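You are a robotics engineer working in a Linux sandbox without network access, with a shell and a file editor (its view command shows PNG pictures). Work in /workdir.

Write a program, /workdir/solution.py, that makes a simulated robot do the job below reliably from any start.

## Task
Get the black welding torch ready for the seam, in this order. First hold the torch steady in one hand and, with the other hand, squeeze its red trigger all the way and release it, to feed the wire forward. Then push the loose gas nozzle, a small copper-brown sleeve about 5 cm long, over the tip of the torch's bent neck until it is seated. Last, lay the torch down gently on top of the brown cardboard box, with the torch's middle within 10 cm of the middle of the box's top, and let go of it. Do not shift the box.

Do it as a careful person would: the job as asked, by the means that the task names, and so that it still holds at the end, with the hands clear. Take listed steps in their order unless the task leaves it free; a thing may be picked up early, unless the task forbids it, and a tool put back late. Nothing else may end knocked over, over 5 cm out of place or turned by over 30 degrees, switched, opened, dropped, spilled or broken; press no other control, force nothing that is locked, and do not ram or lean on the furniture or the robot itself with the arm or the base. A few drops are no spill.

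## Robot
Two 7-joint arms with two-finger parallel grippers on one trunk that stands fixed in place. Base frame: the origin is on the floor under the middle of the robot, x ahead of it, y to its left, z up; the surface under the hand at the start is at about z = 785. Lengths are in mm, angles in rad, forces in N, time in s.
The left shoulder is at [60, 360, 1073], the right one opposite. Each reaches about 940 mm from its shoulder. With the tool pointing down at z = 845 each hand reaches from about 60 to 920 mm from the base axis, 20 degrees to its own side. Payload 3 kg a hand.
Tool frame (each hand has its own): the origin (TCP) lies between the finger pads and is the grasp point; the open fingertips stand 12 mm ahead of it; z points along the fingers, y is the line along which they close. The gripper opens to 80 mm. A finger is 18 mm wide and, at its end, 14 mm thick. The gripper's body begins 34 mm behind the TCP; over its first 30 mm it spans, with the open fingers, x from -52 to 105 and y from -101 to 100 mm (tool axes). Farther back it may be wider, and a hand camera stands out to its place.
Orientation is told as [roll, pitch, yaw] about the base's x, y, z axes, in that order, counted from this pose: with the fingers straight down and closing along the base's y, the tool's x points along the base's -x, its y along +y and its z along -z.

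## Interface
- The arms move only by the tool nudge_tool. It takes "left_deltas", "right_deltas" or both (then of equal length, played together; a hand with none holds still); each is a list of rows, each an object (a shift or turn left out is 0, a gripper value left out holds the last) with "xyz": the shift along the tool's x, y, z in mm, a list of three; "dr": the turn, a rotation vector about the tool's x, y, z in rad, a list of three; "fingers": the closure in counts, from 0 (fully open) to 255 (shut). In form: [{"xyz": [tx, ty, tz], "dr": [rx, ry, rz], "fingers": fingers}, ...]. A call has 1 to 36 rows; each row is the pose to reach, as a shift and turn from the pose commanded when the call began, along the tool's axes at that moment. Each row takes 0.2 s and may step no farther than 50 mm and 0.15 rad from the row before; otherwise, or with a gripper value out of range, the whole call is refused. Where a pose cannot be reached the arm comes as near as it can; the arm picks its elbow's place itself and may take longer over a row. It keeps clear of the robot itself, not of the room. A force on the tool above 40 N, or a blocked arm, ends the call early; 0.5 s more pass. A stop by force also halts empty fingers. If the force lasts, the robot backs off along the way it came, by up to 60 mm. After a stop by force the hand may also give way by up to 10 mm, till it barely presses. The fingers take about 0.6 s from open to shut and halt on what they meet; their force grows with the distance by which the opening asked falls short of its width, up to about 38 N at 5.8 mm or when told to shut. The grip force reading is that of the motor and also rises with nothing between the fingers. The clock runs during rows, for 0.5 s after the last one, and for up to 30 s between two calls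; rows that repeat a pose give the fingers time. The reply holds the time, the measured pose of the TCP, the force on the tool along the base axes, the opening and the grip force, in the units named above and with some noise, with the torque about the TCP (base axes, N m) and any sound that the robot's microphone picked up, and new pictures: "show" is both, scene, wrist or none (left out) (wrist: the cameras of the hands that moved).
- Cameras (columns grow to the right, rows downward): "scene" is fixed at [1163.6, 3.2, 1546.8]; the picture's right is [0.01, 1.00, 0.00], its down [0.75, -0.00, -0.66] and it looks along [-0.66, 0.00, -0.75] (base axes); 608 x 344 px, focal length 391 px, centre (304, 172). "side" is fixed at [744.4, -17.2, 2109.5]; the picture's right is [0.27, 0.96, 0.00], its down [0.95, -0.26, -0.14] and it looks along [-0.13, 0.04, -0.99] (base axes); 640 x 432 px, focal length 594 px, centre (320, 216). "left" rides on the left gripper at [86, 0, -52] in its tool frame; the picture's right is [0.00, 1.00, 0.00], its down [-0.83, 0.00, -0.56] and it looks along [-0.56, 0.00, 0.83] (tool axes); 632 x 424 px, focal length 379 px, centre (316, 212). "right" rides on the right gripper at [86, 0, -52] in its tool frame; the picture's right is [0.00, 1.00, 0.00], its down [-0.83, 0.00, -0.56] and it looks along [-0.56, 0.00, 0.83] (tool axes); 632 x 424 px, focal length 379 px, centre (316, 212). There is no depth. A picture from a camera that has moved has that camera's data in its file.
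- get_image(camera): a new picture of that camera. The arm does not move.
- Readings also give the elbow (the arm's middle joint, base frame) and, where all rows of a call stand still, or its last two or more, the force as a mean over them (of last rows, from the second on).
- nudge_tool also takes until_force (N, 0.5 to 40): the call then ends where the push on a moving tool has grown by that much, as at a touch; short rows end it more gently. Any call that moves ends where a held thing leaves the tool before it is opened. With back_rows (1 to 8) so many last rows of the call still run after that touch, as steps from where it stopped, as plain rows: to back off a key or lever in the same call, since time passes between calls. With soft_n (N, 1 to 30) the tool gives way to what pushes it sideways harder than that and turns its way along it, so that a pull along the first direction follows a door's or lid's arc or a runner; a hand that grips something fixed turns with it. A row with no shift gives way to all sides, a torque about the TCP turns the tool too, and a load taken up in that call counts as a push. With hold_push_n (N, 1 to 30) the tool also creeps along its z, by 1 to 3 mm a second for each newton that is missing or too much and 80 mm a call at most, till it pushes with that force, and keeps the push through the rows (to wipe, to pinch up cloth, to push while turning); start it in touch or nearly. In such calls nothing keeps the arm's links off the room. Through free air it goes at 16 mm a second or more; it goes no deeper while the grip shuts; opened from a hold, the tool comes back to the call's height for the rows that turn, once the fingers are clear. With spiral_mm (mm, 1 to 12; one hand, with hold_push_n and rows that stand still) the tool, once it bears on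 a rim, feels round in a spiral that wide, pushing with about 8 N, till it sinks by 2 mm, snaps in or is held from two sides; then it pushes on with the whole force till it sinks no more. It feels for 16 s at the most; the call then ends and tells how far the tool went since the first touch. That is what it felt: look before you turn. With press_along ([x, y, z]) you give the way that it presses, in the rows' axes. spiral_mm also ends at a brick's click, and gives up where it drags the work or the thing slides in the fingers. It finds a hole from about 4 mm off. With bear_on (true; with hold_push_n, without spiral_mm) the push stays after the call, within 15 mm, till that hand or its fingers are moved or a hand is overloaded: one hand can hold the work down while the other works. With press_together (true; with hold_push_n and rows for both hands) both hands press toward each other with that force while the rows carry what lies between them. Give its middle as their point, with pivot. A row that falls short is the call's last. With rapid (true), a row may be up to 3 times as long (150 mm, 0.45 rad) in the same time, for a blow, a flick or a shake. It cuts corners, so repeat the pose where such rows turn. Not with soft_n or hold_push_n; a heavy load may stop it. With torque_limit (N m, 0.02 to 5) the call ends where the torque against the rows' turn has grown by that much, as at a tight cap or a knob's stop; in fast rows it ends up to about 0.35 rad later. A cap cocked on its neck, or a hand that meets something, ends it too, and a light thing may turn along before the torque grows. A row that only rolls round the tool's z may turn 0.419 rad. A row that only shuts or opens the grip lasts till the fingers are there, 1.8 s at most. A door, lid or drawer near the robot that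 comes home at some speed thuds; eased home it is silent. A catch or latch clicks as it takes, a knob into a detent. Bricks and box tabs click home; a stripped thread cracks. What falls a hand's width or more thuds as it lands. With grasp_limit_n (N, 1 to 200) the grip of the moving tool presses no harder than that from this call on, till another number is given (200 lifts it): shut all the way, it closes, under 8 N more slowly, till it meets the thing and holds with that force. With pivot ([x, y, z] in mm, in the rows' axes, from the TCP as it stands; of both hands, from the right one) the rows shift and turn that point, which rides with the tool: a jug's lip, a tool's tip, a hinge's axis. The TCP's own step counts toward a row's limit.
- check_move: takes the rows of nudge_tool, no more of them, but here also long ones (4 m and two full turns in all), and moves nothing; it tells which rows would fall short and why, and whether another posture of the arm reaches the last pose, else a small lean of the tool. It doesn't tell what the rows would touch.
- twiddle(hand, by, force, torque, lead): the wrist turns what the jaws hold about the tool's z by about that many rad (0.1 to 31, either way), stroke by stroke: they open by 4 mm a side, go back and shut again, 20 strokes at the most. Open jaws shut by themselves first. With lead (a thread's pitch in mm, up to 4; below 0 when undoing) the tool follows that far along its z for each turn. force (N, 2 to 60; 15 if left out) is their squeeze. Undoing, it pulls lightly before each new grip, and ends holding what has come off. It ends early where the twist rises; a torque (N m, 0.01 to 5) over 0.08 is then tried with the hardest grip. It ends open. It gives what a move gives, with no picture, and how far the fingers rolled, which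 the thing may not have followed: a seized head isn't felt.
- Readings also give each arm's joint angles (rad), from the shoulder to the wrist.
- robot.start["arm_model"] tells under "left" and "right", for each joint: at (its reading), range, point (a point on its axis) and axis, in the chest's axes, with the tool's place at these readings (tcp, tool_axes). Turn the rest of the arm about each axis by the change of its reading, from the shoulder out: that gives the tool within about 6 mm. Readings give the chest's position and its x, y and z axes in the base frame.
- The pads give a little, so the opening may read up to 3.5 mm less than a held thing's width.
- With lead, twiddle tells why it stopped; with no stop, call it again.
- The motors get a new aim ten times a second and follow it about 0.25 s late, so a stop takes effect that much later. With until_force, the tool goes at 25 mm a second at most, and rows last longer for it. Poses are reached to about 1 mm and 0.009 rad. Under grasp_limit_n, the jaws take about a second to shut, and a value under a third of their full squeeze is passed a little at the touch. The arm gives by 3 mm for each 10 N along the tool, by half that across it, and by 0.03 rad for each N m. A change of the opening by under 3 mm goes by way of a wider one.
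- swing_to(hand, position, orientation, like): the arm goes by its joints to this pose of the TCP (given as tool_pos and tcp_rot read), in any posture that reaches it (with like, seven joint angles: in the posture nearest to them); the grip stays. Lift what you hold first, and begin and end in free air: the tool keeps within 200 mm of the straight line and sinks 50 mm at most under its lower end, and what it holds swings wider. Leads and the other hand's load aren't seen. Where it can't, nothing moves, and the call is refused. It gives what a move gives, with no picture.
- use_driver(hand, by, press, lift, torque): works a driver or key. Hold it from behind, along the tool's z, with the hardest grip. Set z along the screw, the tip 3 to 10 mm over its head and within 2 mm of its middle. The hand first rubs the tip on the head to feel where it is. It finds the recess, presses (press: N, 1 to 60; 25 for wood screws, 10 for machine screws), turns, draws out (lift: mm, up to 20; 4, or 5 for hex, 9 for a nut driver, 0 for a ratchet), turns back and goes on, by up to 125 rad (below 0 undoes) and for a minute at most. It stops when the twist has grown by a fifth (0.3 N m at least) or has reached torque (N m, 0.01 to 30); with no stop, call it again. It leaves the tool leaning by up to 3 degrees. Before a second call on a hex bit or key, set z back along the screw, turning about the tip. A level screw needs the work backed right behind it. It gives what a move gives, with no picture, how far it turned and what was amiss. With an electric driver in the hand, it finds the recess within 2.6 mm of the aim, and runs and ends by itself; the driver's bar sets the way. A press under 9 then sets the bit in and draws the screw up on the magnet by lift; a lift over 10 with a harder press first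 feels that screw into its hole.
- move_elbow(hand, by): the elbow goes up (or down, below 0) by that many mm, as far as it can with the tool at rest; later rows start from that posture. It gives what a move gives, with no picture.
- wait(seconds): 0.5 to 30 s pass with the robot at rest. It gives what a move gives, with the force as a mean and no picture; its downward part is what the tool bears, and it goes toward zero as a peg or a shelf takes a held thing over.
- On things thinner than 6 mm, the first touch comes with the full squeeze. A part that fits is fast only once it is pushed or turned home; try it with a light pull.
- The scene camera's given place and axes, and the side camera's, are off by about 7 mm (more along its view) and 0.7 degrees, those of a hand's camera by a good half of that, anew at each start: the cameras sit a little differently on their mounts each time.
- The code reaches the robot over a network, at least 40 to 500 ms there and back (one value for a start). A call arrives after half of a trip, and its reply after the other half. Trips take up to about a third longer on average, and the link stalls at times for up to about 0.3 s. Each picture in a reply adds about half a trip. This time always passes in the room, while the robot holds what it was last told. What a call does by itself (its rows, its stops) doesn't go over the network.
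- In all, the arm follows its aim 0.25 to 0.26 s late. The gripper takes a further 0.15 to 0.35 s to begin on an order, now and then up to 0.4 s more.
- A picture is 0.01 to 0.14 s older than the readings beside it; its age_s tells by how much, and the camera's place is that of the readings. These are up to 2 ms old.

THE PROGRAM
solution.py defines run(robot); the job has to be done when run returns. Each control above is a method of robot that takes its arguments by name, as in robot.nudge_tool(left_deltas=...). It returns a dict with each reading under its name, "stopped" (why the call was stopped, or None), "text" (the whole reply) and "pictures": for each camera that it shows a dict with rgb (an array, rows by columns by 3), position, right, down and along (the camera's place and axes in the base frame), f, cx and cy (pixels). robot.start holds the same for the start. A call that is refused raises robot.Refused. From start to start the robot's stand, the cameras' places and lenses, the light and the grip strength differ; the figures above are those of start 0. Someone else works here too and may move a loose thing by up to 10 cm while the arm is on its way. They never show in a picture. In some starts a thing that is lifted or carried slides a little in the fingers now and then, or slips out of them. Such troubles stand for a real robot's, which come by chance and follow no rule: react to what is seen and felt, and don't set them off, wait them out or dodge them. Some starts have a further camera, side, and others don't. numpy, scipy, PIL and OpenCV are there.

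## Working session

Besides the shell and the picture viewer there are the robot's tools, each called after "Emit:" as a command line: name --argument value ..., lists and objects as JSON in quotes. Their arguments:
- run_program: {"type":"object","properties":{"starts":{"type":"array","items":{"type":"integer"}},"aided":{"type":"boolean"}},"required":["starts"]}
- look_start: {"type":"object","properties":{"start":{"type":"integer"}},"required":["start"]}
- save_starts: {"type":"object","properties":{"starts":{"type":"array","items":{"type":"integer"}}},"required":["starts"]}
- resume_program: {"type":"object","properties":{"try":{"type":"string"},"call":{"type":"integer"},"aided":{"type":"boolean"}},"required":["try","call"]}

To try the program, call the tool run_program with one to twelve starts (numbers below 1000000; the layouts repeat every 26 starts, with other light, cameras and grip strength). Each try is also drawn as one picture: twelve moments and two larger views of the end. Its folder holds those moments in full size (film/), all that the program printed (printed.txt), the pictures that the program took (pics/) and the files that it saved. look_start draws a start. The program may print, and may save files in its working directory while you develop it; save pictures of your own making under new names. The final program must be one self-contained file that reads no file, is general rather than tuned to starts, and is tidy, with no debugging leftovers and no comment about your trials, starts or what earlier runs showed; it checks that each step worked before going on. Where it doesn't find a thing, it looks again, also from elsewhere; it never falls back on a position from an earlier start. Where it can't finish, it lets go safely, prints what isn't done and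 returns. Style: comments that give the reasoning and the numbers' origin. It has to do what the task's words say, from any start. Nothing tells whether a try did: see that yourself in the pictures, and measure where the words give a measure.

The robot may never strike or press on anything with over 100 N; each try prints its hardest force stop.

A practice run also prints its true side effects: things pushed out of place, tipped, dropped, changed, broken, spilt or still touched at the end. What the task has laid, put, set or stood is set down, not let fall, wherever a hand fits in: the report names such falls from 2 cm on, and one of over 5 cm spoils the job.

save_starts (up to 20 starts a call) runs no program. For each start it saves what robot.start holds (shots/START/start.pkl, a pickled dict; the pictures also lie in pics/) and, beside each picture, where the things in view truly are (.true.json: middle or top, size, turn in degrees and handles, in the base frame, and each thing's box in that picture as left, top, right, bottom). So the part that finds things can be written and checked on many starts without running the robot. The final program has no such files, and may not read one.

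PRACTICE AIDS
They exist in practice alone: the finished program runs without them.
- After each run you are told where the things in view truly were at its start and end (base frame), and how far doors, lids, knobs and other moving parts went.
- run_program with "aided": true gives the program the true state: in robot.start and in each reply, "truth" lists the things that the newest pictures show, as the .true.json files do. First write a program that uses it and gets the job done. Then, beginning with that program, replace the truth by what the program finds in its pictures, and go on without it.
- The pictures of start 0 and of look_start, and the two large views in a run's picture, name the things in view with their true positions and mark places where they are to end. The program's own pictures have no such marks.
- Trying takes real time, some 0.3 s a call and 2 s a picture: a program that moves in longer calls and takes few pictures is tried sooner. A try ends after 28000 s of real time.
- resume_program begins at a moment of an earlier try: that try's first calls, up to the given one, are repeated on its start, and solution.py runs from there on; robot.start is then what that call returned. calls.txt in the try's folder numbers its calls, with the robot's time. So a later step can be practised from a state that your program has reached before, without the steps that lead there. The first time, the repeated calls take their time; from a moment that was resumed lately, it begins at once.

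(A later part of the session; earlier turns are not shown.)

```bash
cd /workdir && sed -n 255,372p dev/p6_job.py
```

```text
        hand.move(hand.pose.shifted(100 * Z), step=30)

    def touch_down(self, hand, goal):
        """Lowers what a hand holds till it rests, which should be at the goal."""
        if not hand.move(goal.shifted(12 * Z), step=10, until_force=8):
            hand.move(hand.pose.shifted((goal.p[2] - 8 - hand.pose.p[2]) * Z), step=2, until_force=5)
        say('touch', hand.pose.p - goal.p)

    def let_go(self):
        """Puts back whatever the hands hold, and takes them out of the way."""
        for hand in (self.left, self.right):
            place = hand.taken_at
            try:
                if place and hand.width > 5:
                    if hand is self.left:
                        self.carry(place)
                    else:
                        height = max(place.p[2] + 20, hand.pose.p[2])
                        hand.move(Pose(np.append(place.p[:2], height), place.R), step=15, swing=0.08)
                    self.touch_down(hand, place)
            except Trouble as trouble:
                print(f"While putting back: {trouble}")
            if hand.pose.p[2] < (self.table or TABLE) + 200:
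                self.release(hand)
            hand.taken_at = None
        self.park()

    def across(self, torch, at, back=0.0, aside=0.0, wanted=5.0):
        """A grasp across the torch that leans back and aside, and the room that it leaves.

        The lean aside changes by no more than it takes to keep the wide gripper off the carton.
        """
        along, fingers, options = torch.R[:, 0], finger_points(opening_at(at)), []
        ground = self.ground(torch)
        for lean in sorted(np.radians(range(-20, 21, 2)), key=lambda lean: abs(lean - aside)):
            grasp = Pose(torch.at(at * X), turn(lean * along) @ over(along, -1) @ turn(-back * Y))
            grasp = grasp.shifted(max(ground + 2.5 - grasp.at(fingers)[:, 2].min(), 0) * Z)
            options.append((grasp, self.room(grasp.at(np.vstack([HAND_BODY, fingers])))))
            if options[-1][1] >= wanted or ground > self.table:
                break
        return max(options, key=lambda option: option[1])

    def take_torch(self, at=BALANCE, back=0.0, aside=0.0):
        """With the right hand, by the handle or the neck.  Returns the torch's pose in the tool's frame."""
        grasp, room = self.across(self.torch, at, back, aside)
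        if room < 1:
            raise Trouble("there is no room for the hand at the torch")
        # A last look before the grasp: someone may have moved the torch meanwhile.
        view = self.right.look(grasp.shifted(-100 * grasp.R[:, 2]), fingers=OPEN)
        seen, sure = fit_lying_torch([view], self.torch, LEVEL)
        say('check', self.torch.local(seen.p), eul(self.torch.R.T @ seen.R), sure, 'room', room, self.right.reading('joint angles'))
        if sure < 0.42 or np.linalg.norm(seen.at(at * X) - self.torch.at(at * X)) > 6:
            raise Trouble("the torch is no longer where it was")
        self.take(self.right, grasp, opening_at(at), (31, 40) if at < 0 else (10.5, 16), "torch")
        return self.right.pose.inverse() * self.torch

    def carry_torch(self, held, goal):
        """To 45 mm over the goal.  Returns how the torch then sits in the hand, and the views that show it."""
        right = self.right
        above = (goal * held.inverse()).shifted(45 * Z)
        height = max(right.pose.p[2] + 45 * (right.gap(right.taken_at) < 5), above.p[2])
        right.go(Pose(np.append(right.pose.p[:2], height), right.pose.R), step=10)
        right.go(Pose(np.append(above.p[:2], height), above.R), step=20, swing=0.08)
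        return self.measure_held_torch(held)

    def set_torch_down(self, held, goal):
        self.left.park()
        tool = goal * held.inverse()
        # If the nose has sunk in the fingers, the camera would touch first; the table then levels the torch.
        excess = max(np.arcsin(-tool.R[2, 0]) - APART - 0.03, 0)
        self.touch_down(self.right, Pose(tool.p, tool.R @ turn(excess * Y)))
        if self.right.width < 10:
            raise Trouble("the torch slipped out of the fingers")
        if self.right.pose.p[2] > tool.p[2] + 25:
            raise Trouble("the torch met something on its way down")
        self.torch = goal
        self.release(self.right)

    # ---- before the first two steps: where both hands can work on the torch

    def workable(self, torch, spare):
        """Whether the tip points to the left arm, the cable rests on the table and the right hand has room.

        With the handle's rear less than 100 mm from the edge the cable's loop slides off,
        and its weight then rolls the torch harder (0.27 N m) than a grasp on the neck holds.
        """
        rear, tip = torch.at([-180 * X, tip_line(TIP_END)])
        return (rear[0] > self.edge + 95 + 2 * spare and tip[0] > self.edge + 50 + 2 * spare
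                and abs(wrap(heading(torch.R @ TIP_AXIS) - TIP_HEADING)) < 0.6 and abs(torch.R[2, 2]) > 0.9
                and abs(torch.p[2] - self.table - TORCH_AXIS_HEIGHT) < 8
                and all(self.across(torch, at, wanted=spare)[1] >= spare for at in (HOLD_AT, BALANCE, 70, 85)))

    def lay_out(self):
        up, was, options = face(self.torch), self.torch.at(BALANCE * X), []
        for angle in TIP_HEADING - up * BEND + np.radians([0, 5, 10, 20] if up > 0 else [0, -15, -30]):
            for x in self.edge + np.arange(100, 141, 5):
                for y in was[1] + np.arange(-200, 201, 20):
                    torch = lying_torch(BALANCE * X, np.array([x, y, self.table + TORCH_AXIS_HEIGHT]), angle, up)
                    # The farther the tip is from the table's edge, the safer a nozzle that slips.
                    options.append((abs(y - was[1]) - 2 * torch.at(tip_line(TIP_END))[0], torch))
        for _, goal in sorted(options, key=lambda option: option[0]):
            if self.room(goal.at(TORCH.centre), (NOZZLE, self.nozzle)) > 45 and self.workable(goal, 10):
                say('work pose', goal.at(BALANCE * X), eul(goal.R))
                held, _ = self.carry_torch(self.take_torch(), goal)
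                self.set_torch_down(held, goal)
                return
        raise Trouble("there is no room to lay the torch")

    # ---- first step: the trigger

    def feed_wire(self):
        left, right = self.left, self.right
        goal = flat(self.torch, BALANCE * X)
        held = self.take_torch(HOLD_AT, APART)
        # Held so far back, the nose sinks by some 10 degrees, and the wire would run into the table.
        for _ in range(4):
            held, _ = self.carry_torch(held, goal)
            torch = right.pose * held
```

```bash
cd /workdir && cat dev/p5_hand.py dev/p1_base.py
```

```text
# ----------------------------------------------------------------------------- the hands

CAMERA_AT = np.array([86.4, 0.0, -51.8])      # a hand's camera, in its tool frame
CAMERA_ALONG = np.array([-0.563, 0.0, 0.827])
OPEN, SHUT = 0, 255


def box_points(low, high):
    lines = [np.linspace(a, b, 2 + int((b - a) / 12)) for a, b in zip(low, high)]
    return np.stack(np.meshgrid(*lines), -1).reshape(-1, 3)


# The hand without its fingers, in the tool frame: the gripper's body, the lug opposite
# the camera, the camera and the wrist.  The task gives the extents, pictures the rest.
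HAND_BODY = np.vstack([
    box_points([-26, -101, -100], [26, 101, -34]),
    box_points([-52, -17, -72], [-22, 17, -34]),
    CAMERA_AT + box_points([-16, -18, -22], [16, 18, 4]) @ axes(CAMERA_ALONG, X).T,
    [55 * level(angle) - back * Z for back in range(110, 250, 20) for angle in np.radians(range(0, 360, 15))]])


def finger_corners(width):
    """The corners of the two fingers, which thicken toward the body, with 2 mm to spare."""
    return np.array([[[x, side * (width / 2 + y), z] for x in (-11, 11)
                      for y, z in ((-2, 14), (16, 14), (-2, -34), (32, -34))] for side in (1, -1)])


def finger_points(width):
    one = box_points([-9, width / 2, -34], [9, width / 2 + 14, 12])
    return np.vstack([one, one * [1, -1, 1]])


def closure(width):
    """The fingers' counts for an opening; 80 mm are 255 counts."""
    return int(np.clip(round(255 * (1 - width / 80)), OPEN, SHUT))


def tool_axes(yaw, pitch=0.0, roll=0.0):
    """A positive pitch raises the camera's side of the hand."""
    return turn(yaw * Z) @ turn(pitch * Y) @ turn(roll * X) @ DOWN


def yaw_and_lean(R):
    """Splits tool axes into a turn about the vertical and a lean in the turned frame."""
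    _, _, z, w = Rotation.from_matrix(R @ DOWN).as_quat()
    yaw = 2 * np.arctan2(z, w)
    return yaw, turn_of(turn(-yaw * Z) @ R @ DOWN)


def aim_camera(target, distance, R):
    """The tool's pose that has the target in the middle of the hand camera's picture."""
    return Pose(np.asarray(target, float) - R @ (CAMERA_AT + distance * CAMERA_ALONG), R)


class Hand:
    """One arm with its gripper and camera.  Both hands share the dict of latest readings."""

    def __init__(self, robot, readings, name, side, least_yaw):
        self.robot, self.readings, self.name, self.side = robot, readings, name, side
        self.shoulder = np.array([60.0, 360.0 * side, 1073.0])
        self.least_yaw = least_yaw  # the wrist's range: from here on for one full turn
        self.yaw = wrap(yaw_and_lean(self.pose.R)[0])
        self.posture = list(self.reading("joint angles"))
        self.mount = np.zeros(6)
        self.taken_at = None  # the tool's pose where it took what it holds
        self.heard = ""       # the sounds during this hand's calls

    def reading(self, what):
        return self.readings[f"{self.name}_{what}"]

    @property
    def pose(self):
        R = Rotation.from_euler("xyz", self.reading("tcp_rot")).as_matrix() @ DOWN
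        return Pose(np.array(self.reading("tool_pos"), float), R)

    @property
    def width(self):
        return self.reading("gripper_width")

    def play(self, rows, **options):
        """One call of nudge_tool.  Returns why it stopped early, or None."""
        reply = self.robot.nudge_tool(**{f"{self.name}_deltas": rows}, **options)
        self.readings.update(reply)
        self.heard += reply["text"].partition("heard:")[2].partition("\n")[0]
        self.yaw += wrap(yaw_and_lean(self.pose.R)[0] - self.yaw)
        return reply["stopped"]

    def way(self, goal):
        """The pose at each share of the way to a goal, and the angle turned on it.

        Yaw and lean change evenly, each by itself, so that a level gripper stays level,
        and a large yaw goes the way round that the wrist allows.
        """
        start = self.pose
        (_, lean), (goal_yaw, goal_lean) = yaw_and_lean(start.R), yaw_and_lean(goal.R)
        yaw, by = self.yaw, wrap(goal_yaw - self.yaw)
        if abs(by) > 0.6:
            by = self.least_yaw + (goal_yaw - self.least_yaw) % (2 * np.pi) - yaw

        def pose_at(share):
            R = turn((yaw + share * by) * Z) @ turn(lean + share * (goal_lean - lean)) @ DOWN
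            return Pose(start.p + share * (goal.p - start.p), R)

        turns = [turn_of(pose_at(share).R.T @ pose_at(share + 0.1).R) for share in (0, 0.45, 0.9)]
        return pose_at, 10 * np.linalg.norm(turns, axis=1).max()

    def move(self, goal, step=40, swing=0.12, fingers=None, **options):
        """Goes straight to a pose, step mm and swing rad a row.  Returns why it stopped, or None."""
        pose_at, angle = self.way(goal)
        length = max(np.linalg.norm(goal.p - self.pose.p) / step, angle / swing, 0.1)
        legs = int(np.ceil(length / 24))  # no call then turns by as much as half a turn
        count = int(np.ceil(length / legs)) + (length > 1)
        strides = np.minimum(np.minimum(np.arange(count) + 1, count - np.arange(count)), 2)  # soft at both ends
        shares = np.append(np.cumsum(strides) / strides.sum(), 1)
        for leg in range(legs):
            ways = [pose_at(leg / legs).inverse() * pose_at((leg + share) / legs) for share in shares]
            rows = [{"xyz": way.p.tolist(), "dr": turn_of(way.R).tolist()} for way in ways]
            if fingers is not None:
                rows = [dict(row, fingers=fingers) for row in rows]
            stopped = self.play(rows, **options)
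            if stopped or self.gap(pose_at((leg + 1) / legs)) > 25:
                return stopped
        return None

    def gap(self, goal):
        """How far the tool is from a pose; a turn counts by its way at 100 mm."""
        way = self.pose.inverse() * goal
        return np.linalg.norm(way.p) + 100 * np.linalg.norm(turn_of(way.R))

    def go(self, goal, within=15.0, **options):
        """Like move, but it must arrive.  Long moves end 1 to 3 mm off; short ones mend that."""
        for _ in range(3):
            stopped = self.move(goal, **options)
            if stopped:
                raise Trouble(stopped)
            if self.gap(goal) < within:
                return
        if self.gap(goal) > max(within, 5):
            raise Trouble(f"the {self.name} hand does not reach {goal.p.round()}")

    def park(self):
        """Goes aside, high over the table, and takes up the first posture again.

        On long ways the arm lets its elbow drift down and outward, till a joint is at its end.
        """
        place = np.array([540.0, 400.0 * self.side, 1050.0])
        if self.pose.R[2, 2] > -0.9:  # a leaning hand that turned at once would flip its wrist
            self.move(Pose(place, tool_axes(self.yaw)), fingers=OPEN)
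        if self.gap(Pose(place, DOWN)) > 15 or self.width < 70:
            self.move(Pose(place, DOWN), fingers=OPEN)
        if self.pose.p[2] < place[2] - 100:  # a swing may sink by 50 mm, and the carton is 70 high
            raise Trouble(f"the {self.name} hand does not get clear of the table")
        if np.abs(np.subtract(self.reading("joint angles"), self.posture)).max() > 0.6 or self.gap(Pose(place, DOWN)) > 15:
            self.readings.update(self.robot.swing_to(hand=self.name, position=place.tolist(),
                                                     orientation=[0, 0, 0], like=self.posture))
            self.yaw = wrap(yaw_and_lean(self.pose.R)[0])
            say('swung', self.name, self.reading('joint angles'), self.pose.p)

    def grip(self, fingers):
        self.play([{"fingers": fingers}] * 2)
        return self.width

    def force(self):
        """The force on the tool at rest, as a mean."""
        self.play([{}] * 4)
        return np.array(self.reading("mean force"), float)

    def look(self, pose=None, **options):
        """A picture with the arm at rest, so that its age of up to 0.14 s does no harm."""
        if pose is not None:
            self.go(pose, **options)
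        self.play([{}] * 2, show="wrist")
        return View(self.readings["pictures"][self.name], self.mount, self.pose.at(finger_corners(self.width)))


"""Feed the wire of a welding torch, push its gas nozzle on and lay it on the carton.

Lengths are in mm, angles in rad, forces in N.  A pose is a pair (place, axes); the
axes are the columns of a 3 x 3 matrix, in the robot's base frame.
"""
from collections import namedtuple

import cv2
import numpy as np
from scipy.ndimage import maximum_filter
from scipy.optimize import least_squares
from scipy.spatial.distance import cdist
from scipy.spatial.transform import Rotation

# ----------------------------------------------------------------------------- geometry

X, Y, Z = np.eye(3)
DOWN = np.diag([-1.0, 1.0, -1.0])  # the tool's axes at roll = pitch = yaw = 0


class Trouble(Exception):
    """A step did not work; the text says what was seen or felt."""


def unit(v):
    v = np.asarray(v, float)
    return v / np.maximum(np.linalg.norm(v, axis=-1, keepdims=True), 1e-9)


def turn(vector):
    """The matrix (or matrices) of a rotation vector."""
    return Rotation.from_rotvec(np.asarray(vector, float)).as_matrix()


def turn_of(matrix):
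    return Rotation.from_matrix(matrix).as_rotvec()


def axes(z, x):
    """Right-handed axes with this z, and with x as near to the given one as can be."""
    z = unit(z)
    x = unit(x - z * np.dot(x, z))
    return np.column_stack([x, np.cross(z, x), z])


def heading(v):
    return np.arctan2(v[1], v[0])


def level(angle):
    """The level direction with this heading."""
    return np.array([np.cos(angle), np.sin(angle), 0.0])


def wrap(angle):
    return (angle + np.pi) % (2 * np.pi) - np.pi


class Pose(namedtuple("Pose", "p R")):
    def at(self, local):
        """Points given in this frame, in the base frame."""
        return self.p + np.asarray(local, float) @ self.R.T

    def local(self, points):
        return (np.asarray(points, float) - self.p) @ self.R

    def __mul__(self, other):
        return Pose(self.at(other.p), self.R @ other.R)

    def inverse(self):
        return Pose(-self.p @ self.R, self.R.T)

    def shifted(self, by):
        return Pose(self.p + by, self.R)

    def turned(self, vector, about):
        """This pose after a turn (base axes) about a point."""
        Q = turn(vector)
        return Pose(about + Q @ (self.p - about), Q @ self.R)
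```

```bash
cd /workdir && cat dev/p2_shapes.py dev/p4_find.py
```

```text
# ------------------------------------------------------------------- the things' shapes

DARK, WARM, RED, PLAIN = range(4)  # how a part looks; PLAIN: told by its outline alone
RIM_ANGLES = np.radians([0, 40, -40, 90, -90, 140, -140, 180])  # from the camera's side


class Shape:
    """A thing as a chain of round slices, for drawing its outline from any side.

    parts: (look, function of s giving the centre line, [(s, radius), ...], spacing).
    rims:  (centre, axis, radius, face) of sharp circular edges; face is +1 or -1 where
           the whole circle shows from that end of the axis, +2 or -2 where it shows
           from there only, as a hole's does, and 0 for a mere seam.
    """

    def __init__(self, parts, rims):
        rows = []
        for look, line, profile, spacing in parts:
            s_at, r_at = np.transpose(profile)
            count = max(2, round((s_at[-1] - s_at[0]) / spacing))
            for s in s_at[0] + (np.arange(count) + 0.5) / count * (s_at[-1] - s_at[0]):
                slope = np.interp(s + 0.5, s_at, r_at) - np.interp(s - 0.5, s_at, r_at)
                along = unit(line(s + 0.1) - line(s - 0.1))
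                rows.append([*line(s), *along, np.interp(s, s_at, r_at), slope, look])
        rows = np.array(rows)
        self.centre, self.along = rows[:, :3], rows[:, 3:6]
        self.radius, self.slope, self.look = rows[:, 6], rows[:, 7], rows[:, 8].astype(int)
        rims = np.array([np.hstack(rim) for rim in rims], float).reshape(-1, 8)
        self.rims = rims[:, :3], rims[:, 3:6], rims[:, 6], rims[:, 7]
        # A thick black part merges with its own shadow, so its outline counts less.
        trust = np.where((self.look == DARK) & (self.radius > 10), 0.15, 1.0)
        self.trust = np.concatenate([trust, trust, np.ones(len(RIM_ANGLES) * len(rims))])

    def outline(self, eye):
        """Edge points, their directions and whether they show, all in the thing's frame.

        eye holds one place of the camera (in that frame) for each pose to be tried.
        The two sides of all slices come first, then the rims.
        """
        ray = self.centre - eye[:, None]
        ray -= self.along * np.sum(ray * self.along, -1, keepdims=True)
        gap = np.linalg.norm(ray, axis=-1, keepdims=True)
        ray /= gap + 1e-9
        side = np.cross(self.along, ray)
        radius, slope = self.radius[:, None], self.slope[:, None]
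        # From close by, the line of sight grazes a slice a little short of its middle.
        short = np.minimum(radius / (gap + 1e-9), 0.95)
        points, runs, shows = [], [], []
        for sign in (1, -1):
            out = sign * side * np.sqrt(1 - short ** 2) - ray * short
            points.append(self.centre + radius * out)
            runs.append(self.along + slope * out)
            shows.append(gap[..., 0] > 1.3 * self.radius)
        centre, axis, radius, face = self.rims
        back = eye[:, None] - centre
        ahead = np.sum(back * axis, -1)
        near = unit(back - axis * ahead[..., None])
        side = np.cross(axis, near)
        for angle in RIM_ANGLES:
            points.append(centre + radius[:, None] * (near * np.cos(angle) + side * np.sin(angle)))
            runs.append(side * np.cos(angle) - near * np.sin(angle))
            facing = ahead * np.sign(face) > 0.3 * np.linalg.norm(back, axis=-1)
            shows.append(facing | (abs(face) < 2) & (abs(angle) < 1))
        return np.concatenate(points, 1), np.concatenate(runs, 1), np.concatenate(shows, 1)


# The torch's frame: x runs along the handle toward the neck, from the front screw; y is
# the side of the trigger, to which the neck also bends.  The sizes were measured in
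# top views of the torch, taken with a calibrated hand camera.
HANDLE_RADIUS = 17.5
BEND, BEND_RADIUS = np.radians(50), 36.0
KNEE = np.array([125.4, 0.0, 0.0])  # where the handle's axis and the tip's axis meet
LEAD_IN = BEND_RADIUS * np.tan(BEND / 2)  # from either end of the bend to the knee
TIP_AXIS = np.array([np.cos(BEND), np.sin(BEND), 0.0])
COLLAR_BACK, COLLAR, HOLDER_END, TIP_END = 38.2, 44.2, 72.5, 97.6  # along the tip's axis


def handle_line(s):
    return s * X


def tip_line(s):
    return KNEE + s * TIP_AXIS


def bend_line(s):
    start = KNEE - LEAD_IN * X
    return start + BEND_RADIUS * (np.sin(s / BEND_RADIUS) * X + (1 - np.cos(s / BEND_RADIUS)) * Y)


HANDLE_PARTS = [
    (DARK, handle_line, [(-182, 8.5), (-140, 12.5)], 10),
    (DARK, handle_line, [(-138, 13), (-125, 19), (-102, 17.2), (-36, 16.8), (-12, 18.6), (21, 17.3), (29, 11)], 7),
    (RED, lambda s: s * X + 25.3 * Y, [(-44, 4.4), (5, 4.4)], 6),
    (WARM, handle_line, [(30, 10), (39, 10)], 4),
    (WARM, handle_line, [(42, 6.5), (KNEE[0] - LEAD_IN, 6.5)], 5)]
HANDLE_RIMS = [(29 * X, X, 10, 0), (40 * X, X, 10, 0)]
BEND_PARTS = [
    (WARM, bend_line, [(0, 6.5), (BEND * BEND_RADIUS, 6.5)], 4),
    (WARM, tip_line, [(LEAD_IN, 6.5), (COLLAR_BACK - 2, 6.5)], 4),
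    (DARK, tip_line, [(COLLAR_BACK + 1, 8.8), (COLLAR - 1, 8.8)], 2)]
BEND_RIMS = [(tip_line(COLLAR_BACK), TIP_AXIS, 8.8, 0), (tip_line(COLLAR), TIP_AXIS, 8.8, 0)]
TIP_PARTS = [
    (WARM, tip_line, [(COLLAR + 3, 5.05), (HOLDER_END - 1, 5.05)], 3),
    (WARM, tip_line, [(HOLDER_END + 2, 2.4), (TIP_END - 1, 2.4)], 3)]
TIP_RIMS = [(tip_line(HOLDER_END), TIP_AXIS, 5.05, 0), (tip_line(TIP_END), TIP_AXIS, 2.4, 0)]
TORCH = Shape(HANDLE_PARTS + BEND_PARTS + TIP_PARTS, HANDLE_RIMS + BEND_RIMS + TIP_RIMS)
TIP = Shape(BEND_PARTS + TIP_PARTS, BEND_RIMS + TIP_RIMS)

# The nozzle's frame: z runs from its narrow end to its mouth, the wide end, which goes
# onto the torch first and on which it stands.  Measured like the torch.
NOZZLE_LENGTH, NOZZLE_RADIUS = 53.0, 9.0
NOZZLE_MIDDLE = NOZZLE_LENGTH / 2 * Z
NOZZLE = Shape(
    [(WARM, lambda s: s * Z, [(1, 7.3), (18, NOZZLE_RADIUS), (NOZZLE_LENGTH - 1, NOZZLE_RADIUS)], 2.5)],
    [(0 * Z, Z, 7.2, -1), (0 * Z, Z, 5.6, -2), (NOZZLE_LENGTH * Z, Z, NOZZLE_RADIUS, 1)])

# The carton's frame lies in the middle of its top, whose four edges are all that is drawn.
CARTON_HALF, CARTON_HEIGHT = 100.0, 70.0
CARTON = Shape(
    [(PLAIN, lambda s, out=out: CARTON_HALF * out + s * np.cross(Z, out), [(-90, 0), (90, 0)], 12)
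     for out in (X, Y, -X, -Y)], [])
# ------------------------------------------------------------------------ finding things

TRIGGER = np.array([-19.0, 25.3, 0.0])  # its middle, in the torch's frame
TORCH_AXIS_HEIGHT = 19.0                # over what it lies on
# How far a lying torch may be rolled.  On the table it lies level, and a fit that was free
# to roll would settle on the neck's shadow; on the carton its neck overhangs and sinks.
LEVEL, OVERHANGING = 0.02, 0.2
BENCH = (np.array([700.0, 0.0]), 520)   # the middle and half the side of all that is searched


def best_of(shape, views, poses, slack, count):
    p, R = (np.array(column) for column in zip(*poses))
    return [poses[k] for k in np.argsort(-likeness(shape, views, p, R, slack))[:count]]


def rate(shape, views, pose):
    return float(likeness(shape, views, pose.p[None], pose.R[None], 1)[0])


def find_torch(views, ground, roll):
    """The torch lying on a level: every red spot is tried as its trigger, in all headings."""
    poses = []
    for view in views:
        red = view.cues(2)[..., 4] * view.clear
        spots = np.array([(u, v) for v, u in peaks(red - 0.2, 25, 5)], float).reshape(-1, 2)
        for spot in view.on_level(spots, ground + TORCH_AXIS_HEIGHT):
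            for yaw in np.radians(np.arange(0, 360, 8)):
                for up in (Z, -Z):
                    R = axes(up, level(yaw))
                    poses += [Pose(spot - R @ (TRIGGER + slide * X), R) for slide in (-15, 0, 15)]
    if not poses:
        return None, 0.0
    fits = [fit_lying_torch(views, pose, roll) for pose in best_of(TORCH, views, poses, 8, 3)]
    return max(fits, key=lambda fit: fit[1])


def fit_lying_torch(views, guess, roll):
    pose = search(TORCH, views, guess, np.zeros(3), [10, 10, 2, roll, 0.03, 0.08], (8, 4, 2), 600)
    pose, _ = refine(TORCH, views, pose, np.zeros(3), [5, 5, 1.5, roll / 2, 0.02, 0.1], guess)
    return pose, rate(TORCH, views, pose)


def find_carton(views, table):
    """The carton's top: the one large patch that is yellowish from all sides."""
    grid, top = Map(*BENCH, 4), table + CARTON_HEIGHT
    total, count = 0.0, 1e-3
    for view in views:
        yellow, seen = grid.draw(view, ramp(view.channels(2)[2], 0.06, 0.16), top)
        total, count = total + yellow * seen, count + seen
    side = int(2 * CARTON_HALF / grid.cell)
    share = cv2.blur(np.float32(total / count), (side, side), borderType=cv2.BORDER_CONSTANT)
    guess = Pose(np.append(grid.place(*np.unravel_index(share.argmax(), share.shape)), top), np.eye(3))
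    pose = search(CARTON, views, guess, np.zeros(3), [20, 20, 0.5, 0.002, 0.002, 0.4], (8, 4, 2))
    pose, on_edges = refine(CARTON, views, pose, np.zeros(3), [5, 5, 2, 0.005, 0.005, 0.1])
    return pose, on_edges if share.max() > 0.2 else 0.0


def find_standing_nozzle(views, table):
    """From above the nozzle is a black hole in a bright ring, 53 mm over the table."""
    grid, top = Map(*BENCH, 1), table + NOZZLE_LENGTH
    poses = []
    for view in views:
        bright, seen = grid.draw(view, view.channels(0.5)[0], top)
        ring = cv2.dilate(bright, np.ones((3, 3), np.uint8))
        rim = np.min([np.roll(ring, np.round(6.5 * np.array([np.cos(a), np.sin(a)])).astype(int), (0, 1))
                      for a in np.radians(np.arange(0, 360, 45))], 0)
        depth = (rim - cv2.dilate(bright, np.ones((4, 4), np.uint8))) * seen
        poses += [Pose(np.append(grid.place(*at), top), DOWN) for at in peaks(depth - 0.15, 15, 4)]
    if not poses:
        return None, 0.0
    fits = []
    for guess in best_of(NOZZLE, views, poses, 1, 3):
        pose, on_edges = refine(NOZZLE, views, guess, np.zeros(3), [3, 3, 1, 0.005, 0.005, 0.005])
        fits.append((pose, on_edges))
    return max(fits, key=lambda fit: fit[1])


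def lying_nozzle(middle, yaw):
    R = axes(level(yaw), Z)
    return Pose(middle - R @ NOZZLE_MIDDLE, R)


def find_lying_nozzle(views, table, torch):
    """On its side the nozzle is a short bar, yellower than what lies all around it.

    Its highlights run along it like false outlines, so the colour has to place it first.
    """
    grid, height = Map(*BENCH, 2), table + NOZZLE_RADIUS
    layers = [grid.draw(view, view.tint(), height) for view in views]
    tint, seen = np.mean([layer[0] for layer in layers], 0), np.all([layer[1] for layer in layers], 0)
    rows, columns = np.mgrid[-18:19, -18:19] * grid.cell
    yaws, scores = np.radians(np.arange(0, 180, 7.5)), []
    for yaw in yaws:
        along, across = rows * np.cos(yaw) + columns * np.sin(yaw), columns * np.cos(yaw) - rows * np.sin(yaw)
        patches = [ramp(long - abs(along - a), -1, 1) * ramp(wide - abs(across - b), -1, 1)
                   for a, b, long, wide in ((0, 0, 26, 8.5), (0, 13, 24, 3), (0, -13, 24, 3), (31, 0, 3, 7), (-31, 0, 3, 7))]
        inside, *around = (cv2.filter2D(tint, -1, patch / patch.sum()) for patch in patches)
        scores.append(inside - np.sort(around, 0)[2:].mean(0))  # something may lie against one side
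    seen = cv2.erode(seen.astype(np.uint8), np.ones((25, 25), np.uint8))
    neck, fits = torch.at(TORCH.centre)[:, :2], [(None, 0.0)]
    for at in peaks((np.max(scores, 0) - 0.012) * seen, 15, 4):
        spot = grid.place(*at)
        if np.linalg.norm(neck - spot, axis=1).min() > 7:
            yaw = yaws[np.argmax([score[at] for score in scores])]
            fits.append(fit_lying_nozzle(views, lying_nozzle(np.append(spot, height), yaw)))
    return max(fits, key=lambda fit: fit[1])


def fit_lying_nozzle(views, guess):
    """From several starts, and both ways round, since the ends differ by only 3.5 mm in width."""
    starts = [guess.turned((half_turn + yaw) * Z, guess.at(NOZZLE_MIDDLE)).shifted(aside * guess.R[:, 1])
              for half_turn in (0, np.pi) for yaw, aside in ((0, 0), (0.06, 0), (-0.06, 0), (0, 1.5), (0, -1.5))]
    return max((refine(NOZZLE, views, start, NOZZLE_MIDDLE, [1, 3, 3, 0.1, 0.01, 0.001]) for start in starts),
               key=lambda fit: fit[1])


def nozzle_on(torch, s):
    """The nozzle on the tip's axis, with its mouth at s."""
    return Pose(torch.at(tip_line(s + NOZZLE_LENGTH)), axes(-torch.R @ TIP_AXIS, Z))


def mouth_at(torch, nozzle):
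    """Where along the tip's axis the nozzle's mouth is."""
    return (torch.local(nozzle.at(NOZZLE_LENGTH * Z)) - KNEE) @ TIP_AXIS


def stands_out(views, p, R):
    """How much yellower the nozzle's outline is inside than just outside, for many poses.

    Only its narrow half counts: over the other half even a bare tip is of yellow brass.
    """
    centres, beyond = (p[:, None] + np.arange(*span)[:, None] * R[:, None, :, 2] for span in ((1, 24, 2), (-5, 0, 2)))
    steps = []
    for view in views:
        tint = view.tint()
        aside = unit(np.cross(R[:, None, :, 2], centres - view.camera.p))

        def mean(points):
            pixels, depth = view.project(points)
            return np.where(view.shows(pixels, depth), view.pick(tint, pixels), 0.02).mean(1)

        sides = [(mean(centres + 6 * way), mean(centres + 11 * way), mean(beyond + 4 * way[:, :3]),
                  mean(centres[:, :3] + 4 * way[:, :3])) for way in (aside, -aside)]
        steps.append(np.min([(2 * (inside - outside) + end - past) / 3 for inside, outside, past, end in sides], 0))
    return np.mean(steps, 0)


def find_nozzle_on_tip(views, torch):
    """Seated, stuck part of the way, or hanging loosely from the tip's thin end.  None if the tip is bare."""
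    random, seated = np.random.default_rng(0), nozzle_on(torch, COLLAR)
    steps = random.normal(size=(6000, 6)) * [4, 2.5, 0, 0.03, 0.05, 0]
    steps[:, 2] = -random.uniform(-4, TIP_END - COLLAR - 4, len(steps))
    score = stands_out(views, *vary(seated, NOZZLE_LENGTH * Z, steps))
    steps = np.repeat(steps[np.argsort(-score)[:10]], 100, 0) + random.normal(size=(1000, 6)) * [1, 1, 1, 0.01, 0.01, 0]
    score = stands_out(views, *vary(seated, NOZZLE_LENGTH * Z, steps))
    p, R = vary(seated, NOZZLE_LENGTH * Z, steps[np.argsort(-score)[:10]].mean(0, keepdims=True))
    pose, on_edges = refine(NOZZLE, views, Pose(p[0], R[0]), NOZZLE_MIDDLE, [1, 1, 2, 0.02, 0.02, 0.001])
    say('on tip', mouth_at(torch, Pose(p[0], R[0])), mouth_at(torch, pose), 'score', float(score.max() * 100), on_edges)
    return pose if score.max() > 0.025 else None  # a bare tip reaches 0.01, the nozzle about 0.06
```

```bash
cd /workdir && cat dev/p3_vision.py; cat dev/hook.py; cat dev/sm.sh; ls runs | tail -30
```

```text
# ----------------------------------------------------------------------------- pictures

def ramp(value, low, high):
    return np.clip((value - low) / (high - low), 0, 1)


class View:
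    """A picture with its camera.  mount is the correction of the camera's given pose."""

    def __init__(self, picture, mount=np.zeros(6), hidden=()):
        self.picture = picture
        u, _, vt = np.linalg.svd(np.column_stack([picture[k] for k in ("right", "down", "along")]))
        self.given = Pose(np.array(picture["position"], float), u @ vt)
        self.f = picture["f"]
        self.middle = np.array([picture["cx"], picture["cy"]]) - 0.5
        self.height, self.width = picture["rgb"].shape[:2]
        self.set_mount(mount)
        # Logarithms make contrasts independent of the exposure, and taking off the
        # picture's median removes the colour cast.
        self.log = np.log(picture["rgb"].astype(np.float32) + 8)
        self.log -= np.median(self.log[::4, ::4].reshape(-1, 3), 0)
        self.clear = np.ones((self.height, self.width), np.uint8)
        for corners in hidden:
            pixels, depth = self.project(corners)
            if depth.min() > 5:
                cv2.fillConvexPoly(self.clear, cv2.convexHull(pixels.round().astype(np.int32)), 0)
        self.cache = {}

    def set_mount(self, mount):
        self.camera = self.given * Pose(mount[:3], turn(mount[3:6]))

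    def project(self, points):
        seen = self.camera.local(points)
        return self.middle + self.f * seen[..., :2] / np.maximum(seen[..., 2:], 1), seen[..., 2]

    def on_level(self, pixels, z):
        """Where the lines of sight through these pixels meet the level z."""
        rays = np.column_stack([(pixels - self.middle) / self.f, np.ones(len(pixels))]) @ self.camera.R.T
        return self.camera.p + rays * ((z - self.camera.p[2]) / rays[:, 2:])

    def shows(self, pixels, depth):
        u, v = pixels[..., 0], pixels[..., 1]
        inside = (depth > 15) & (u > 2) & (u < self.width - 3) & (v > 2) & (v < self.height - 3)
        return inside & (self.pick(self.clear, pixels) > 0)

    def pick(self, image, pixels):
        u = np.clip(pixels[..., 0] + 0.5, 0, self.width - 1).astype(np.int32)
        v = np.clip(pixels[..., 1] + 0.5, 0, self.height - 1).astype(np.int32)
        return image[v, u]

    def channels(self, blur):
        """Brightness, red over green and green over blue."""
        red, green, blue = cv2.split(cv2.GaussianBlur(self.log, (0, 0), blur))
        return (red + green + blue) / 3, red - green, green - blue

    def tint(self):
        """High on the nozzle, highlights and all; rust and bare copper are redder."""
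        _, red, yellow = self.channels(1.0)
        return np.minimum(yellow - 0.6 * red, 0.12)

    def contrast(self):
        """Three channels for finding edges; colour differences are small, so count more."""
        if "contrast" not in self.cache:
            bright, (_, red, yellow) = self.channels(0.7)[0], self.channels(1.2)
            self.cache["contrast"] = cv2.merge([bright, 2 * red, 2 * yellow])
        return self.cache["contrast"]

    def cues(self, blur=0):
        """Edge direction (as a doubled angle, 2 channels) and how DARK, WARM and RED it is."""
        if 0 not in self.cache:
            du, dv = (cv2.Sobel(self.contrast(), cv2.CV_32F, *d, scale=1 / 8) for d in ((1, 0), (0, 1)))
            a, b = (du * du - dv * dv).sum(2), 2 * (du * dv).sum(2)
            # Steps of over about 4 % a pixel count alike; the table's stains stay below.
            strength = np.hypot(a, b) + 0.04 ** 2
            bright, red, yellow = self.channels(1.0)
            dark = ramp(-bright, 0.1, 0.4) * (1 - ramp(red, 0.1, 0.2))
            warm = ramp(red + yellow, 0.05, 0.22)
            self.cache[0] = np.dstack([a / strength, b / strength, dark, warm, ramp(red, 0.15, 0.32)])
        if blur not in self.cache:
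            soft = np.dstack([cv2.GaussianBlur(c, (0, 0), blur) for c in np.moveaxis(self.cache[0], 2, 0)])
            soft[..., :2] *= np.hypot(1, blur / 1.5)  # gives a line back the height it lost
            self.cache[blur] = soft
        return self.cache[blur]


class Map:
    """A grid of square cells on a level plane; rows run along x, columns along y."""

    def __init__(self, middle, half, cell):
        self.corner, self.cell = np.asarray(middle, float)[:2] - half, cell
        self.size = int(2 * half / cell)

    def to_pixels(self, view, z):
        """The homography from (column, row) to the view's pixels."""
        lens = np.array([[view.f, 0, view.middle[0]], [0, view.f, view.middle[1]], [0, 0, 1]])
        origin = np.append(self.corner, z) - view.camera.p
        return lens @ view.camera.R.T @ np.column_stack([self.cell * Y, self.cell * X, origin])

    def draw(self, view, image, z):
        """The image laid on the level z, and the cells that the view shows."""
        H, size = self.to_pixels(view, z), (self.size, self.size)
        flags = cv2.INTER_LINEAR | cv2.WARP_INVERSE_MAP
        rows, columns = np.ogrid[:self.size, :self.size]
        seen = cv2.warpPerspective(view.clear.astype(np.float32), H, size, flags=flags) > 0.99
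        seen &= H[2, 0] * columns + H[2, 1] * rows + H[2, 2] > 0
        return cv2.warpPerspective(image, H, size, flags=flags, borderMode=cv2.BORDER_REPLICATE), seen

    def place(self, row, column):
        return self.corner + self.cell * np.stack([row, column], -1)


def peaks(score, spacing, count):
    """Rows and columns of the highest local maxima."""
    rows, columns = np.nonzero((score == maximum_filter(score, spacing)) & (score > 0))
    order = np.argsort(-score[rows, columns])[:count]
    return zip(rows[order], columns[order])


def match_stains(first, second, grid, z):
    """Pixel pairs that show the same patch of the table's stains in two views."""
    layers = []
    for view in (first, second):
        image, seen = grid.draw(view, view.log.mean(2), z)
        image = cv2.GaussianBlur(image, (0, 0), 1) - cv2.GaussianBlur(image, (0, 0), 5)
        layers.append((image, seen))
    (a, seen_a), (b, seen_b) = layers
    half, reach = 14, 16  # in cells: the patch, and how far a camera's error may move it
    size = 2 * (half + reach) + 1
    usable = cv2.erode((seen_a & seen_b).astype(np.uint8), np.ones((size, size), np.uint8), borderValue=0)
    pairs = []
    for row, column in np.argwhere(usable[::20, ::20]) * 20:
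        patch = a[row - half:row + half + 1, column - half:column + half + 1]
        field = b[row - half - reach:row + half + reach + 1, column - half - reach:column + half + reach + 1]
        fit = cv2.matchTemplate(field, patch, cv2.TM_CCOEFF_NORMED)
        _, best, _, (i, j) = cv2.minMaxLoc(fit)
        if best < 0.7 or not (0 < i < 2 * reach and 0 < j < 2 * reach):
            continue
        n = fit[j - 1:j + 2, i - 1:i + 2].astype(float)
        cross = (n[2, 2] + n[0, 0] - n[0, 2] - n[2, 0]) / 4
        bend = -np.array([[n[1, 0] + n[1, 2] - 2 * best, cross], [cross, n[0, 1] + n[2, 1] - 2 * best]])
        if np.linalg.eigvalsh(bend)[0] < 0.02:  # a straight edge fixes only one direction
            continue
        fine = np.linalg.solve(bend, [(n[1, 2] - n[1, 0]) / 2, (n[2, 1] - n[0, 1]) / 2])
        pairs.append([[column, row], [column + i - reach + fine[0], row + j - reach + fine[1]]])
    if not pairs:
        return np.zeros((0, 2)), np.zeros((0, 2))
    pairs = np.array(pairs, float)
    return [cv2.perspectiveTransform(pairs[None, :, k], grid.to_pixels(view, z))[0]
            for k, view in enumerate((first, second))]


def calibrate(views, middle, table):
    """A hand camera's true seat on its mount, and the table's height.

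    The seat is off by some 4 mm, far too much for the nozzle.  But the table's stains
    must fall on the same spots from whichever side the hand looks at them, and that
    fixes it to a few tenths of a mm.  Returns (mount, table, the spots that agree).
    """
    grid = Map(middle, 280, 0.8)
    x = np.zeros(7)
    spread = np.array([6, 6, 6, 0.01, 0.01, 0.01, 3])
    for _ in range(2):
        matches = [(a, b, *match_stains(a, b, grid, table + x[6]))
                   for k, a in enumerate(views) for b in views[:k]]

        def misses(x):
            for view in views:
                view.set_mount(x[:6])
            return np.concatenate([(a.on_level(p, table + x[6]) - b.on_level(q, table + x[6]))[:, :2]
                                   for a, b, p, q in matches])

        for scale in (2.0, 0.3):  # things that stand on the table give false matches
            x = least_squares(lambda x: np.append(misses(x), 0.3 * x / spread), x,
                              x_scale=spread, loss="cauchy", f_scale=scale).x
        agreeing = np.linalg.norm(misses(x), axis=1) < 0.5
    spots = np.concatenate([a.on_level(p, table + x[6]) for a, _, p, _ in matches])
    return x[:6], table + x[6], spots[agreeing]


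# ---------------------------------------------------------- fitting a shape to pictures

def project_outline(shape, view, p, R):
    """The outline in a view for many poses: pixels, unit normals, and whether they show."""
    points, runs, shows = shape.outline(np.einsum("ni,nij->nj", view.camera.p - p, R))
    to_base = R.transpose(0, 2, 1)
    pixels, depth = view.project(p[:, None] + points @ to_base)
    run = view.project(p[:, None] + (points + 0.5 * runs) @ to_base)[0] - pixels
    return points, pixels, unit(run[..., ::-1] * [1, -1]), shows & view.shows(pixels, depth)


def likeness(shape, views, p, R, slack):
    """How well each pose fits the views, from 0 to about 1, forgiving slack mm of error.

    Half of it comes from edges that run along the outline, half from each slice having
    its part's colour.  What a view doesn't show counts as middling.
    """
    total, count = 0.0, len(shape.radius)
    looks = np.minimum(shape.look, RED)
    weight = np.where(shape.look == RED, 2.0, 1.0) * (shape.look != PLAIN)
    for view in views:
        _, pixels, normal, shows = project_outline(shape, view, p, R)
        centres, depth = view.project(p[:, None] + shape.centre @ R.transpose(0, 2, 1))
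        distance = np.median(depth.clip(40))
        blur = 2.0 ** np.clip(np.round(np.log2(slack * view.f / distance)), 0, 5)
        cues = view.cues(blur)
        cue = view.pick(cues, pixels)
        nu, nv = normal[..., 0], normal[..., 1]
        edge = np.clip(cue[..., 0] * (nu * nu - nv * nv) + cue[..., 1] * 2 * nu * nv, -0.3, 1)
        edge = np.where(shows, edge, 0.3)
        colour = np.take_along_axis(view.pick(cues, centres), 2 + looks[None, :, None], 2)[..., 0]
        colour = np.where(view.shows(centres, depth), colour, 0.4)
        total += 0.5 * edge[:, :2 * count].mean(1) + 0.5 * colour @ weight / max(weight.sum(), 1)
    return total / len(views)


def vary(pose, pivot, steps):
    """Poses for rows of steps: shifts and turns about a pivot, all in the thing's frame."""
    R = pose.R @ turn(steps[:, 3:])
    return pose.at(pivot + steps[:, :3]) - R @ pivot, R


def search(shape, views, guess, pivot, spread, slacks, tries=1500):
    """The best-fitting pose within about the spread (3 shifts, 3 turns) of a guess."""
    random = np.random.default_rng(0)
    spread = np.asarray(spread, float)
    reach = np.sqrt(np.mean(np.cross(np.eye(3)[:, None], shape.centre - pivot) ** 2, 1).sum(1))
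    steps = random.normal(size=(tries, 6)) * spread
    steps[0] = 0
    for slack in slacks:
        stride = np.minimum(spread, slack * np.append(np.ones(3), 1 / (reach + 1)))
        for scale in (1.5, 0.7):
            score = likeness(shape, views, *vary(guess, pivot, steps), slack)
            score -= 0.004 * np.sum((steps / spread) ** 2, 1)
            best = steps[np.argsort(-score)[:8]]
            steps = np.repeat(best, 30, 0)
            steps += random.normal(size=steps.shape) * stride * scale * (np.arange(240) % 30 > 0)[:, None]
    p, R = vary(guess, pivot, best[:1])
    return Pose(p[0], R[0])


def find_edges(view, pixels, normal, reach):
    """How far along each normal the nearest clear edge lies (pixels), and its strength."""
    offsets = np.arange(-reach - 1, reach + 1.01, 0.5)
    profile = 0
    for aside in (-1.5, 0, 1.5):
        line = (pixels + aside * normal[:, ::-1] * [1, -1])[:, None] + offsets[:, None] * normal[:, None]
        profile = profile + cv2.remap(view.contrast(), line.astype(np.float32), None, cv2.INTER_LINEAR,
                                      borderMode=cv2.BORDER_REPLICATE) / 3
    step = np.linalg.norm(profile[:, 2:] - profile[:, :-2], axis=2)
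    before, here, after = step[:, :-2], step[:, 1:-1], step[:, 2:]
    offsets = offsets[2:-2]
    merit = np.sqrt(here) * ((here >= before) & (here > after)) * np.exp(-(offsets / reach) ** 2)
    at = np.arange(len(pixels)), merit.argmax(1)
    fine = 0.25 * (after[at] - before[at]) / np.maximum(2 * here[at] - before[at] - after[at], 1e-6)
    return offsets[at[1]] + fine, np.where(merit[at] > 0, here[at], 0)


def refine(shape, views, pose, pivot, spread, guess=None):
    """Moves the outline onto the edges, to a fraction of a pixel.

    The spread ties what the views leave open to the guess.  Returns the pose and the
    share of the visible outline that lies within a pixel, or from close by 0.5 mm, of an edge.
    """
    guess = guess or pose
    spread = np.asarray(spread, float)
    nudges = np.diag([0.1, 0.1, 0.1, 0.001, 0.001, 0.001])
    for reach in (6, 5, 4, 3, 3, 2.5, 2.5):
        p, R = vary(pose, pivot, nudges)
        slopes, misses, weights = [], [], []
        for view in views:
            points, pixels, normal, shows = (a[0] for a in project_outline(shape, view, pose.p[None], pose.R[None]))
            if shows.any():
                points, pixels, normal = points[shows], pixels[shows], normal[shows]
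                miss, strength = find_edges(view, pixels, normal, reach)
                moved = view.project(p[:, None] + points @ R.transpose(0, 2, 1))[0] - pixels
                slopes.append(np.sum(moved * normal, -1).T / nudges.diagonal())
                misses.append(miss)
                weights.append(ramp(strength, 0.012, 0.06) * shape.trust[shows])
        if not misses:
            return pose, 0.0
        slopes, misses, weights = map(np.concatenate, (slopes, misses, weights))
        off = np.append(guess.local(pose.at(pivot)) - pivot, turn_of(guess.R.T @ pose.R))
        step = np.zeros(6)
        for _ in range(4):
            # Neighbouring edge points err alike, so together they count as a quarter.
            w = 0.25 * weights / (1 + ((misses - slopes @ step) / (0.35 * reach)) ** 2) ** 2
            step = np.linalg.solve(slopes.T * w @ slopes + np.diag(spread ** -2),
                                   slopes.T @ (w * misses) - off / spread ** 2)
        p, R = vary(pose, pivot, step[None])
        pose = Pose(p[0], R[0])
    near = max(1, 0.5 * views[0].f / np.linalg.norm(views[0].camera.p - pose.at(pivot)))
    return pose, float(np.mean((abs(misses - slopes @ step) < near) & (weights > 0.03)))




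# ======== development only ========
import pickle as _pk, sys as _sys, time as _time
np.set_printoptions(precision=2, suppress=True, linewidth=170)
LOG = []
_out = open('trace.txt', 'w')
def say(*a):
    print('  #', *[round(x, 2) if isinstance(x, float) else x for x in a], file=_out, flush=True)
def eul(R): return np.degrees(Rotation.from_matrix(R).as_euler('xyz')).round(1)
def _where():
    f = _sys._getframe(2); names = []
    while f and f.f_code.co_name != 'run':
        if f.f_code.co_name not in ('move', 'go', 'play', '_play', '_look', 'look', '<listcomp>'): names.append(f.f_code.co_name)
        f = f.f_back
    return '<'.join(names[:2])
_play0, _look0 = Hand.play, Hand.look
NCALL = [0]
def _play(self, rows, **o):
    st = _play0(self, rows, **o); NCALL[0] += 1; r = self.readings
    print('%3d %5.1f %s %-22s n%-2d' % (NCALL[0], r['time_s'], self.name[0], _where(), len(rows)), self.pose.p.round(1), np.degrees(self.reading('tcp_rot')).round().astype(int), 'F', self.reading('force'), 'T', self.reading('ft_torque'), 'w', self.width, self.reading('grip_force'), 'pic' if 'show' in o else '', st or '',
        {k: x for k, x in r.items() if 'sound' in k and x} or '', [l for l in r['text'].split('\n') if 'sound' in l or 'heard' in l or 'spiral' in l or 'short' in l] or '', file=_out, flush=True)
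    return st
def _look(self, *a, **k):
    v = _look0(self, *a, **k)
    LOG.append(dict(tag='%d %s' % (NCALL[0], _where()), cam=self.name, pic=v.picture, mount=self.mount, last={k: x for k, x in self.readings.items() if k != 'pictures'}))
    for t in self.readings.get('truth', []):
        if t['name'] == 'torch trigger' and 'measure' in _where(): say('      truth w', t['axis'], 'pivot', t['pivot'], 'now', t['now'])
    return v
Hand.play, Hand.look = _play, _look
_run0 = run
def run(robot):
    try: _run0(robot)
    finally: _pk.dump(LOG, open('log.pkl', 'wb'))
#!/bin/bash
# sm.sh run-prefix [pattern]: the notes of each try
for d in /workdir/runs/$1*; do echo "== $(basename $d)"; grep -a "#" $d/trace.txt | grep -av "truth w" | grep -aE "${2:-TROUBLE|STEP}" | sed -e 's/  */ /g' -e 's/^ # //' -e 's/\[ /[/g' -e 's/, /,/g'| cut -c1-${3:-130} | tr '\n' ';' ; echo; done
021_start203
022_start0
022_start202
022_start203
023_start0
023_start202
024_start301
024_start302
024_start303
024_start304
024_start305
024_start306
025_start307
025_start308
025_start309
025_start310
025_start311
025_start329
026_start1
026_start2
026_start3
026_start4
026_start5
026_start6
027_start10
027_start11
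027_start12
027_start7
027_start8
027_start9
```

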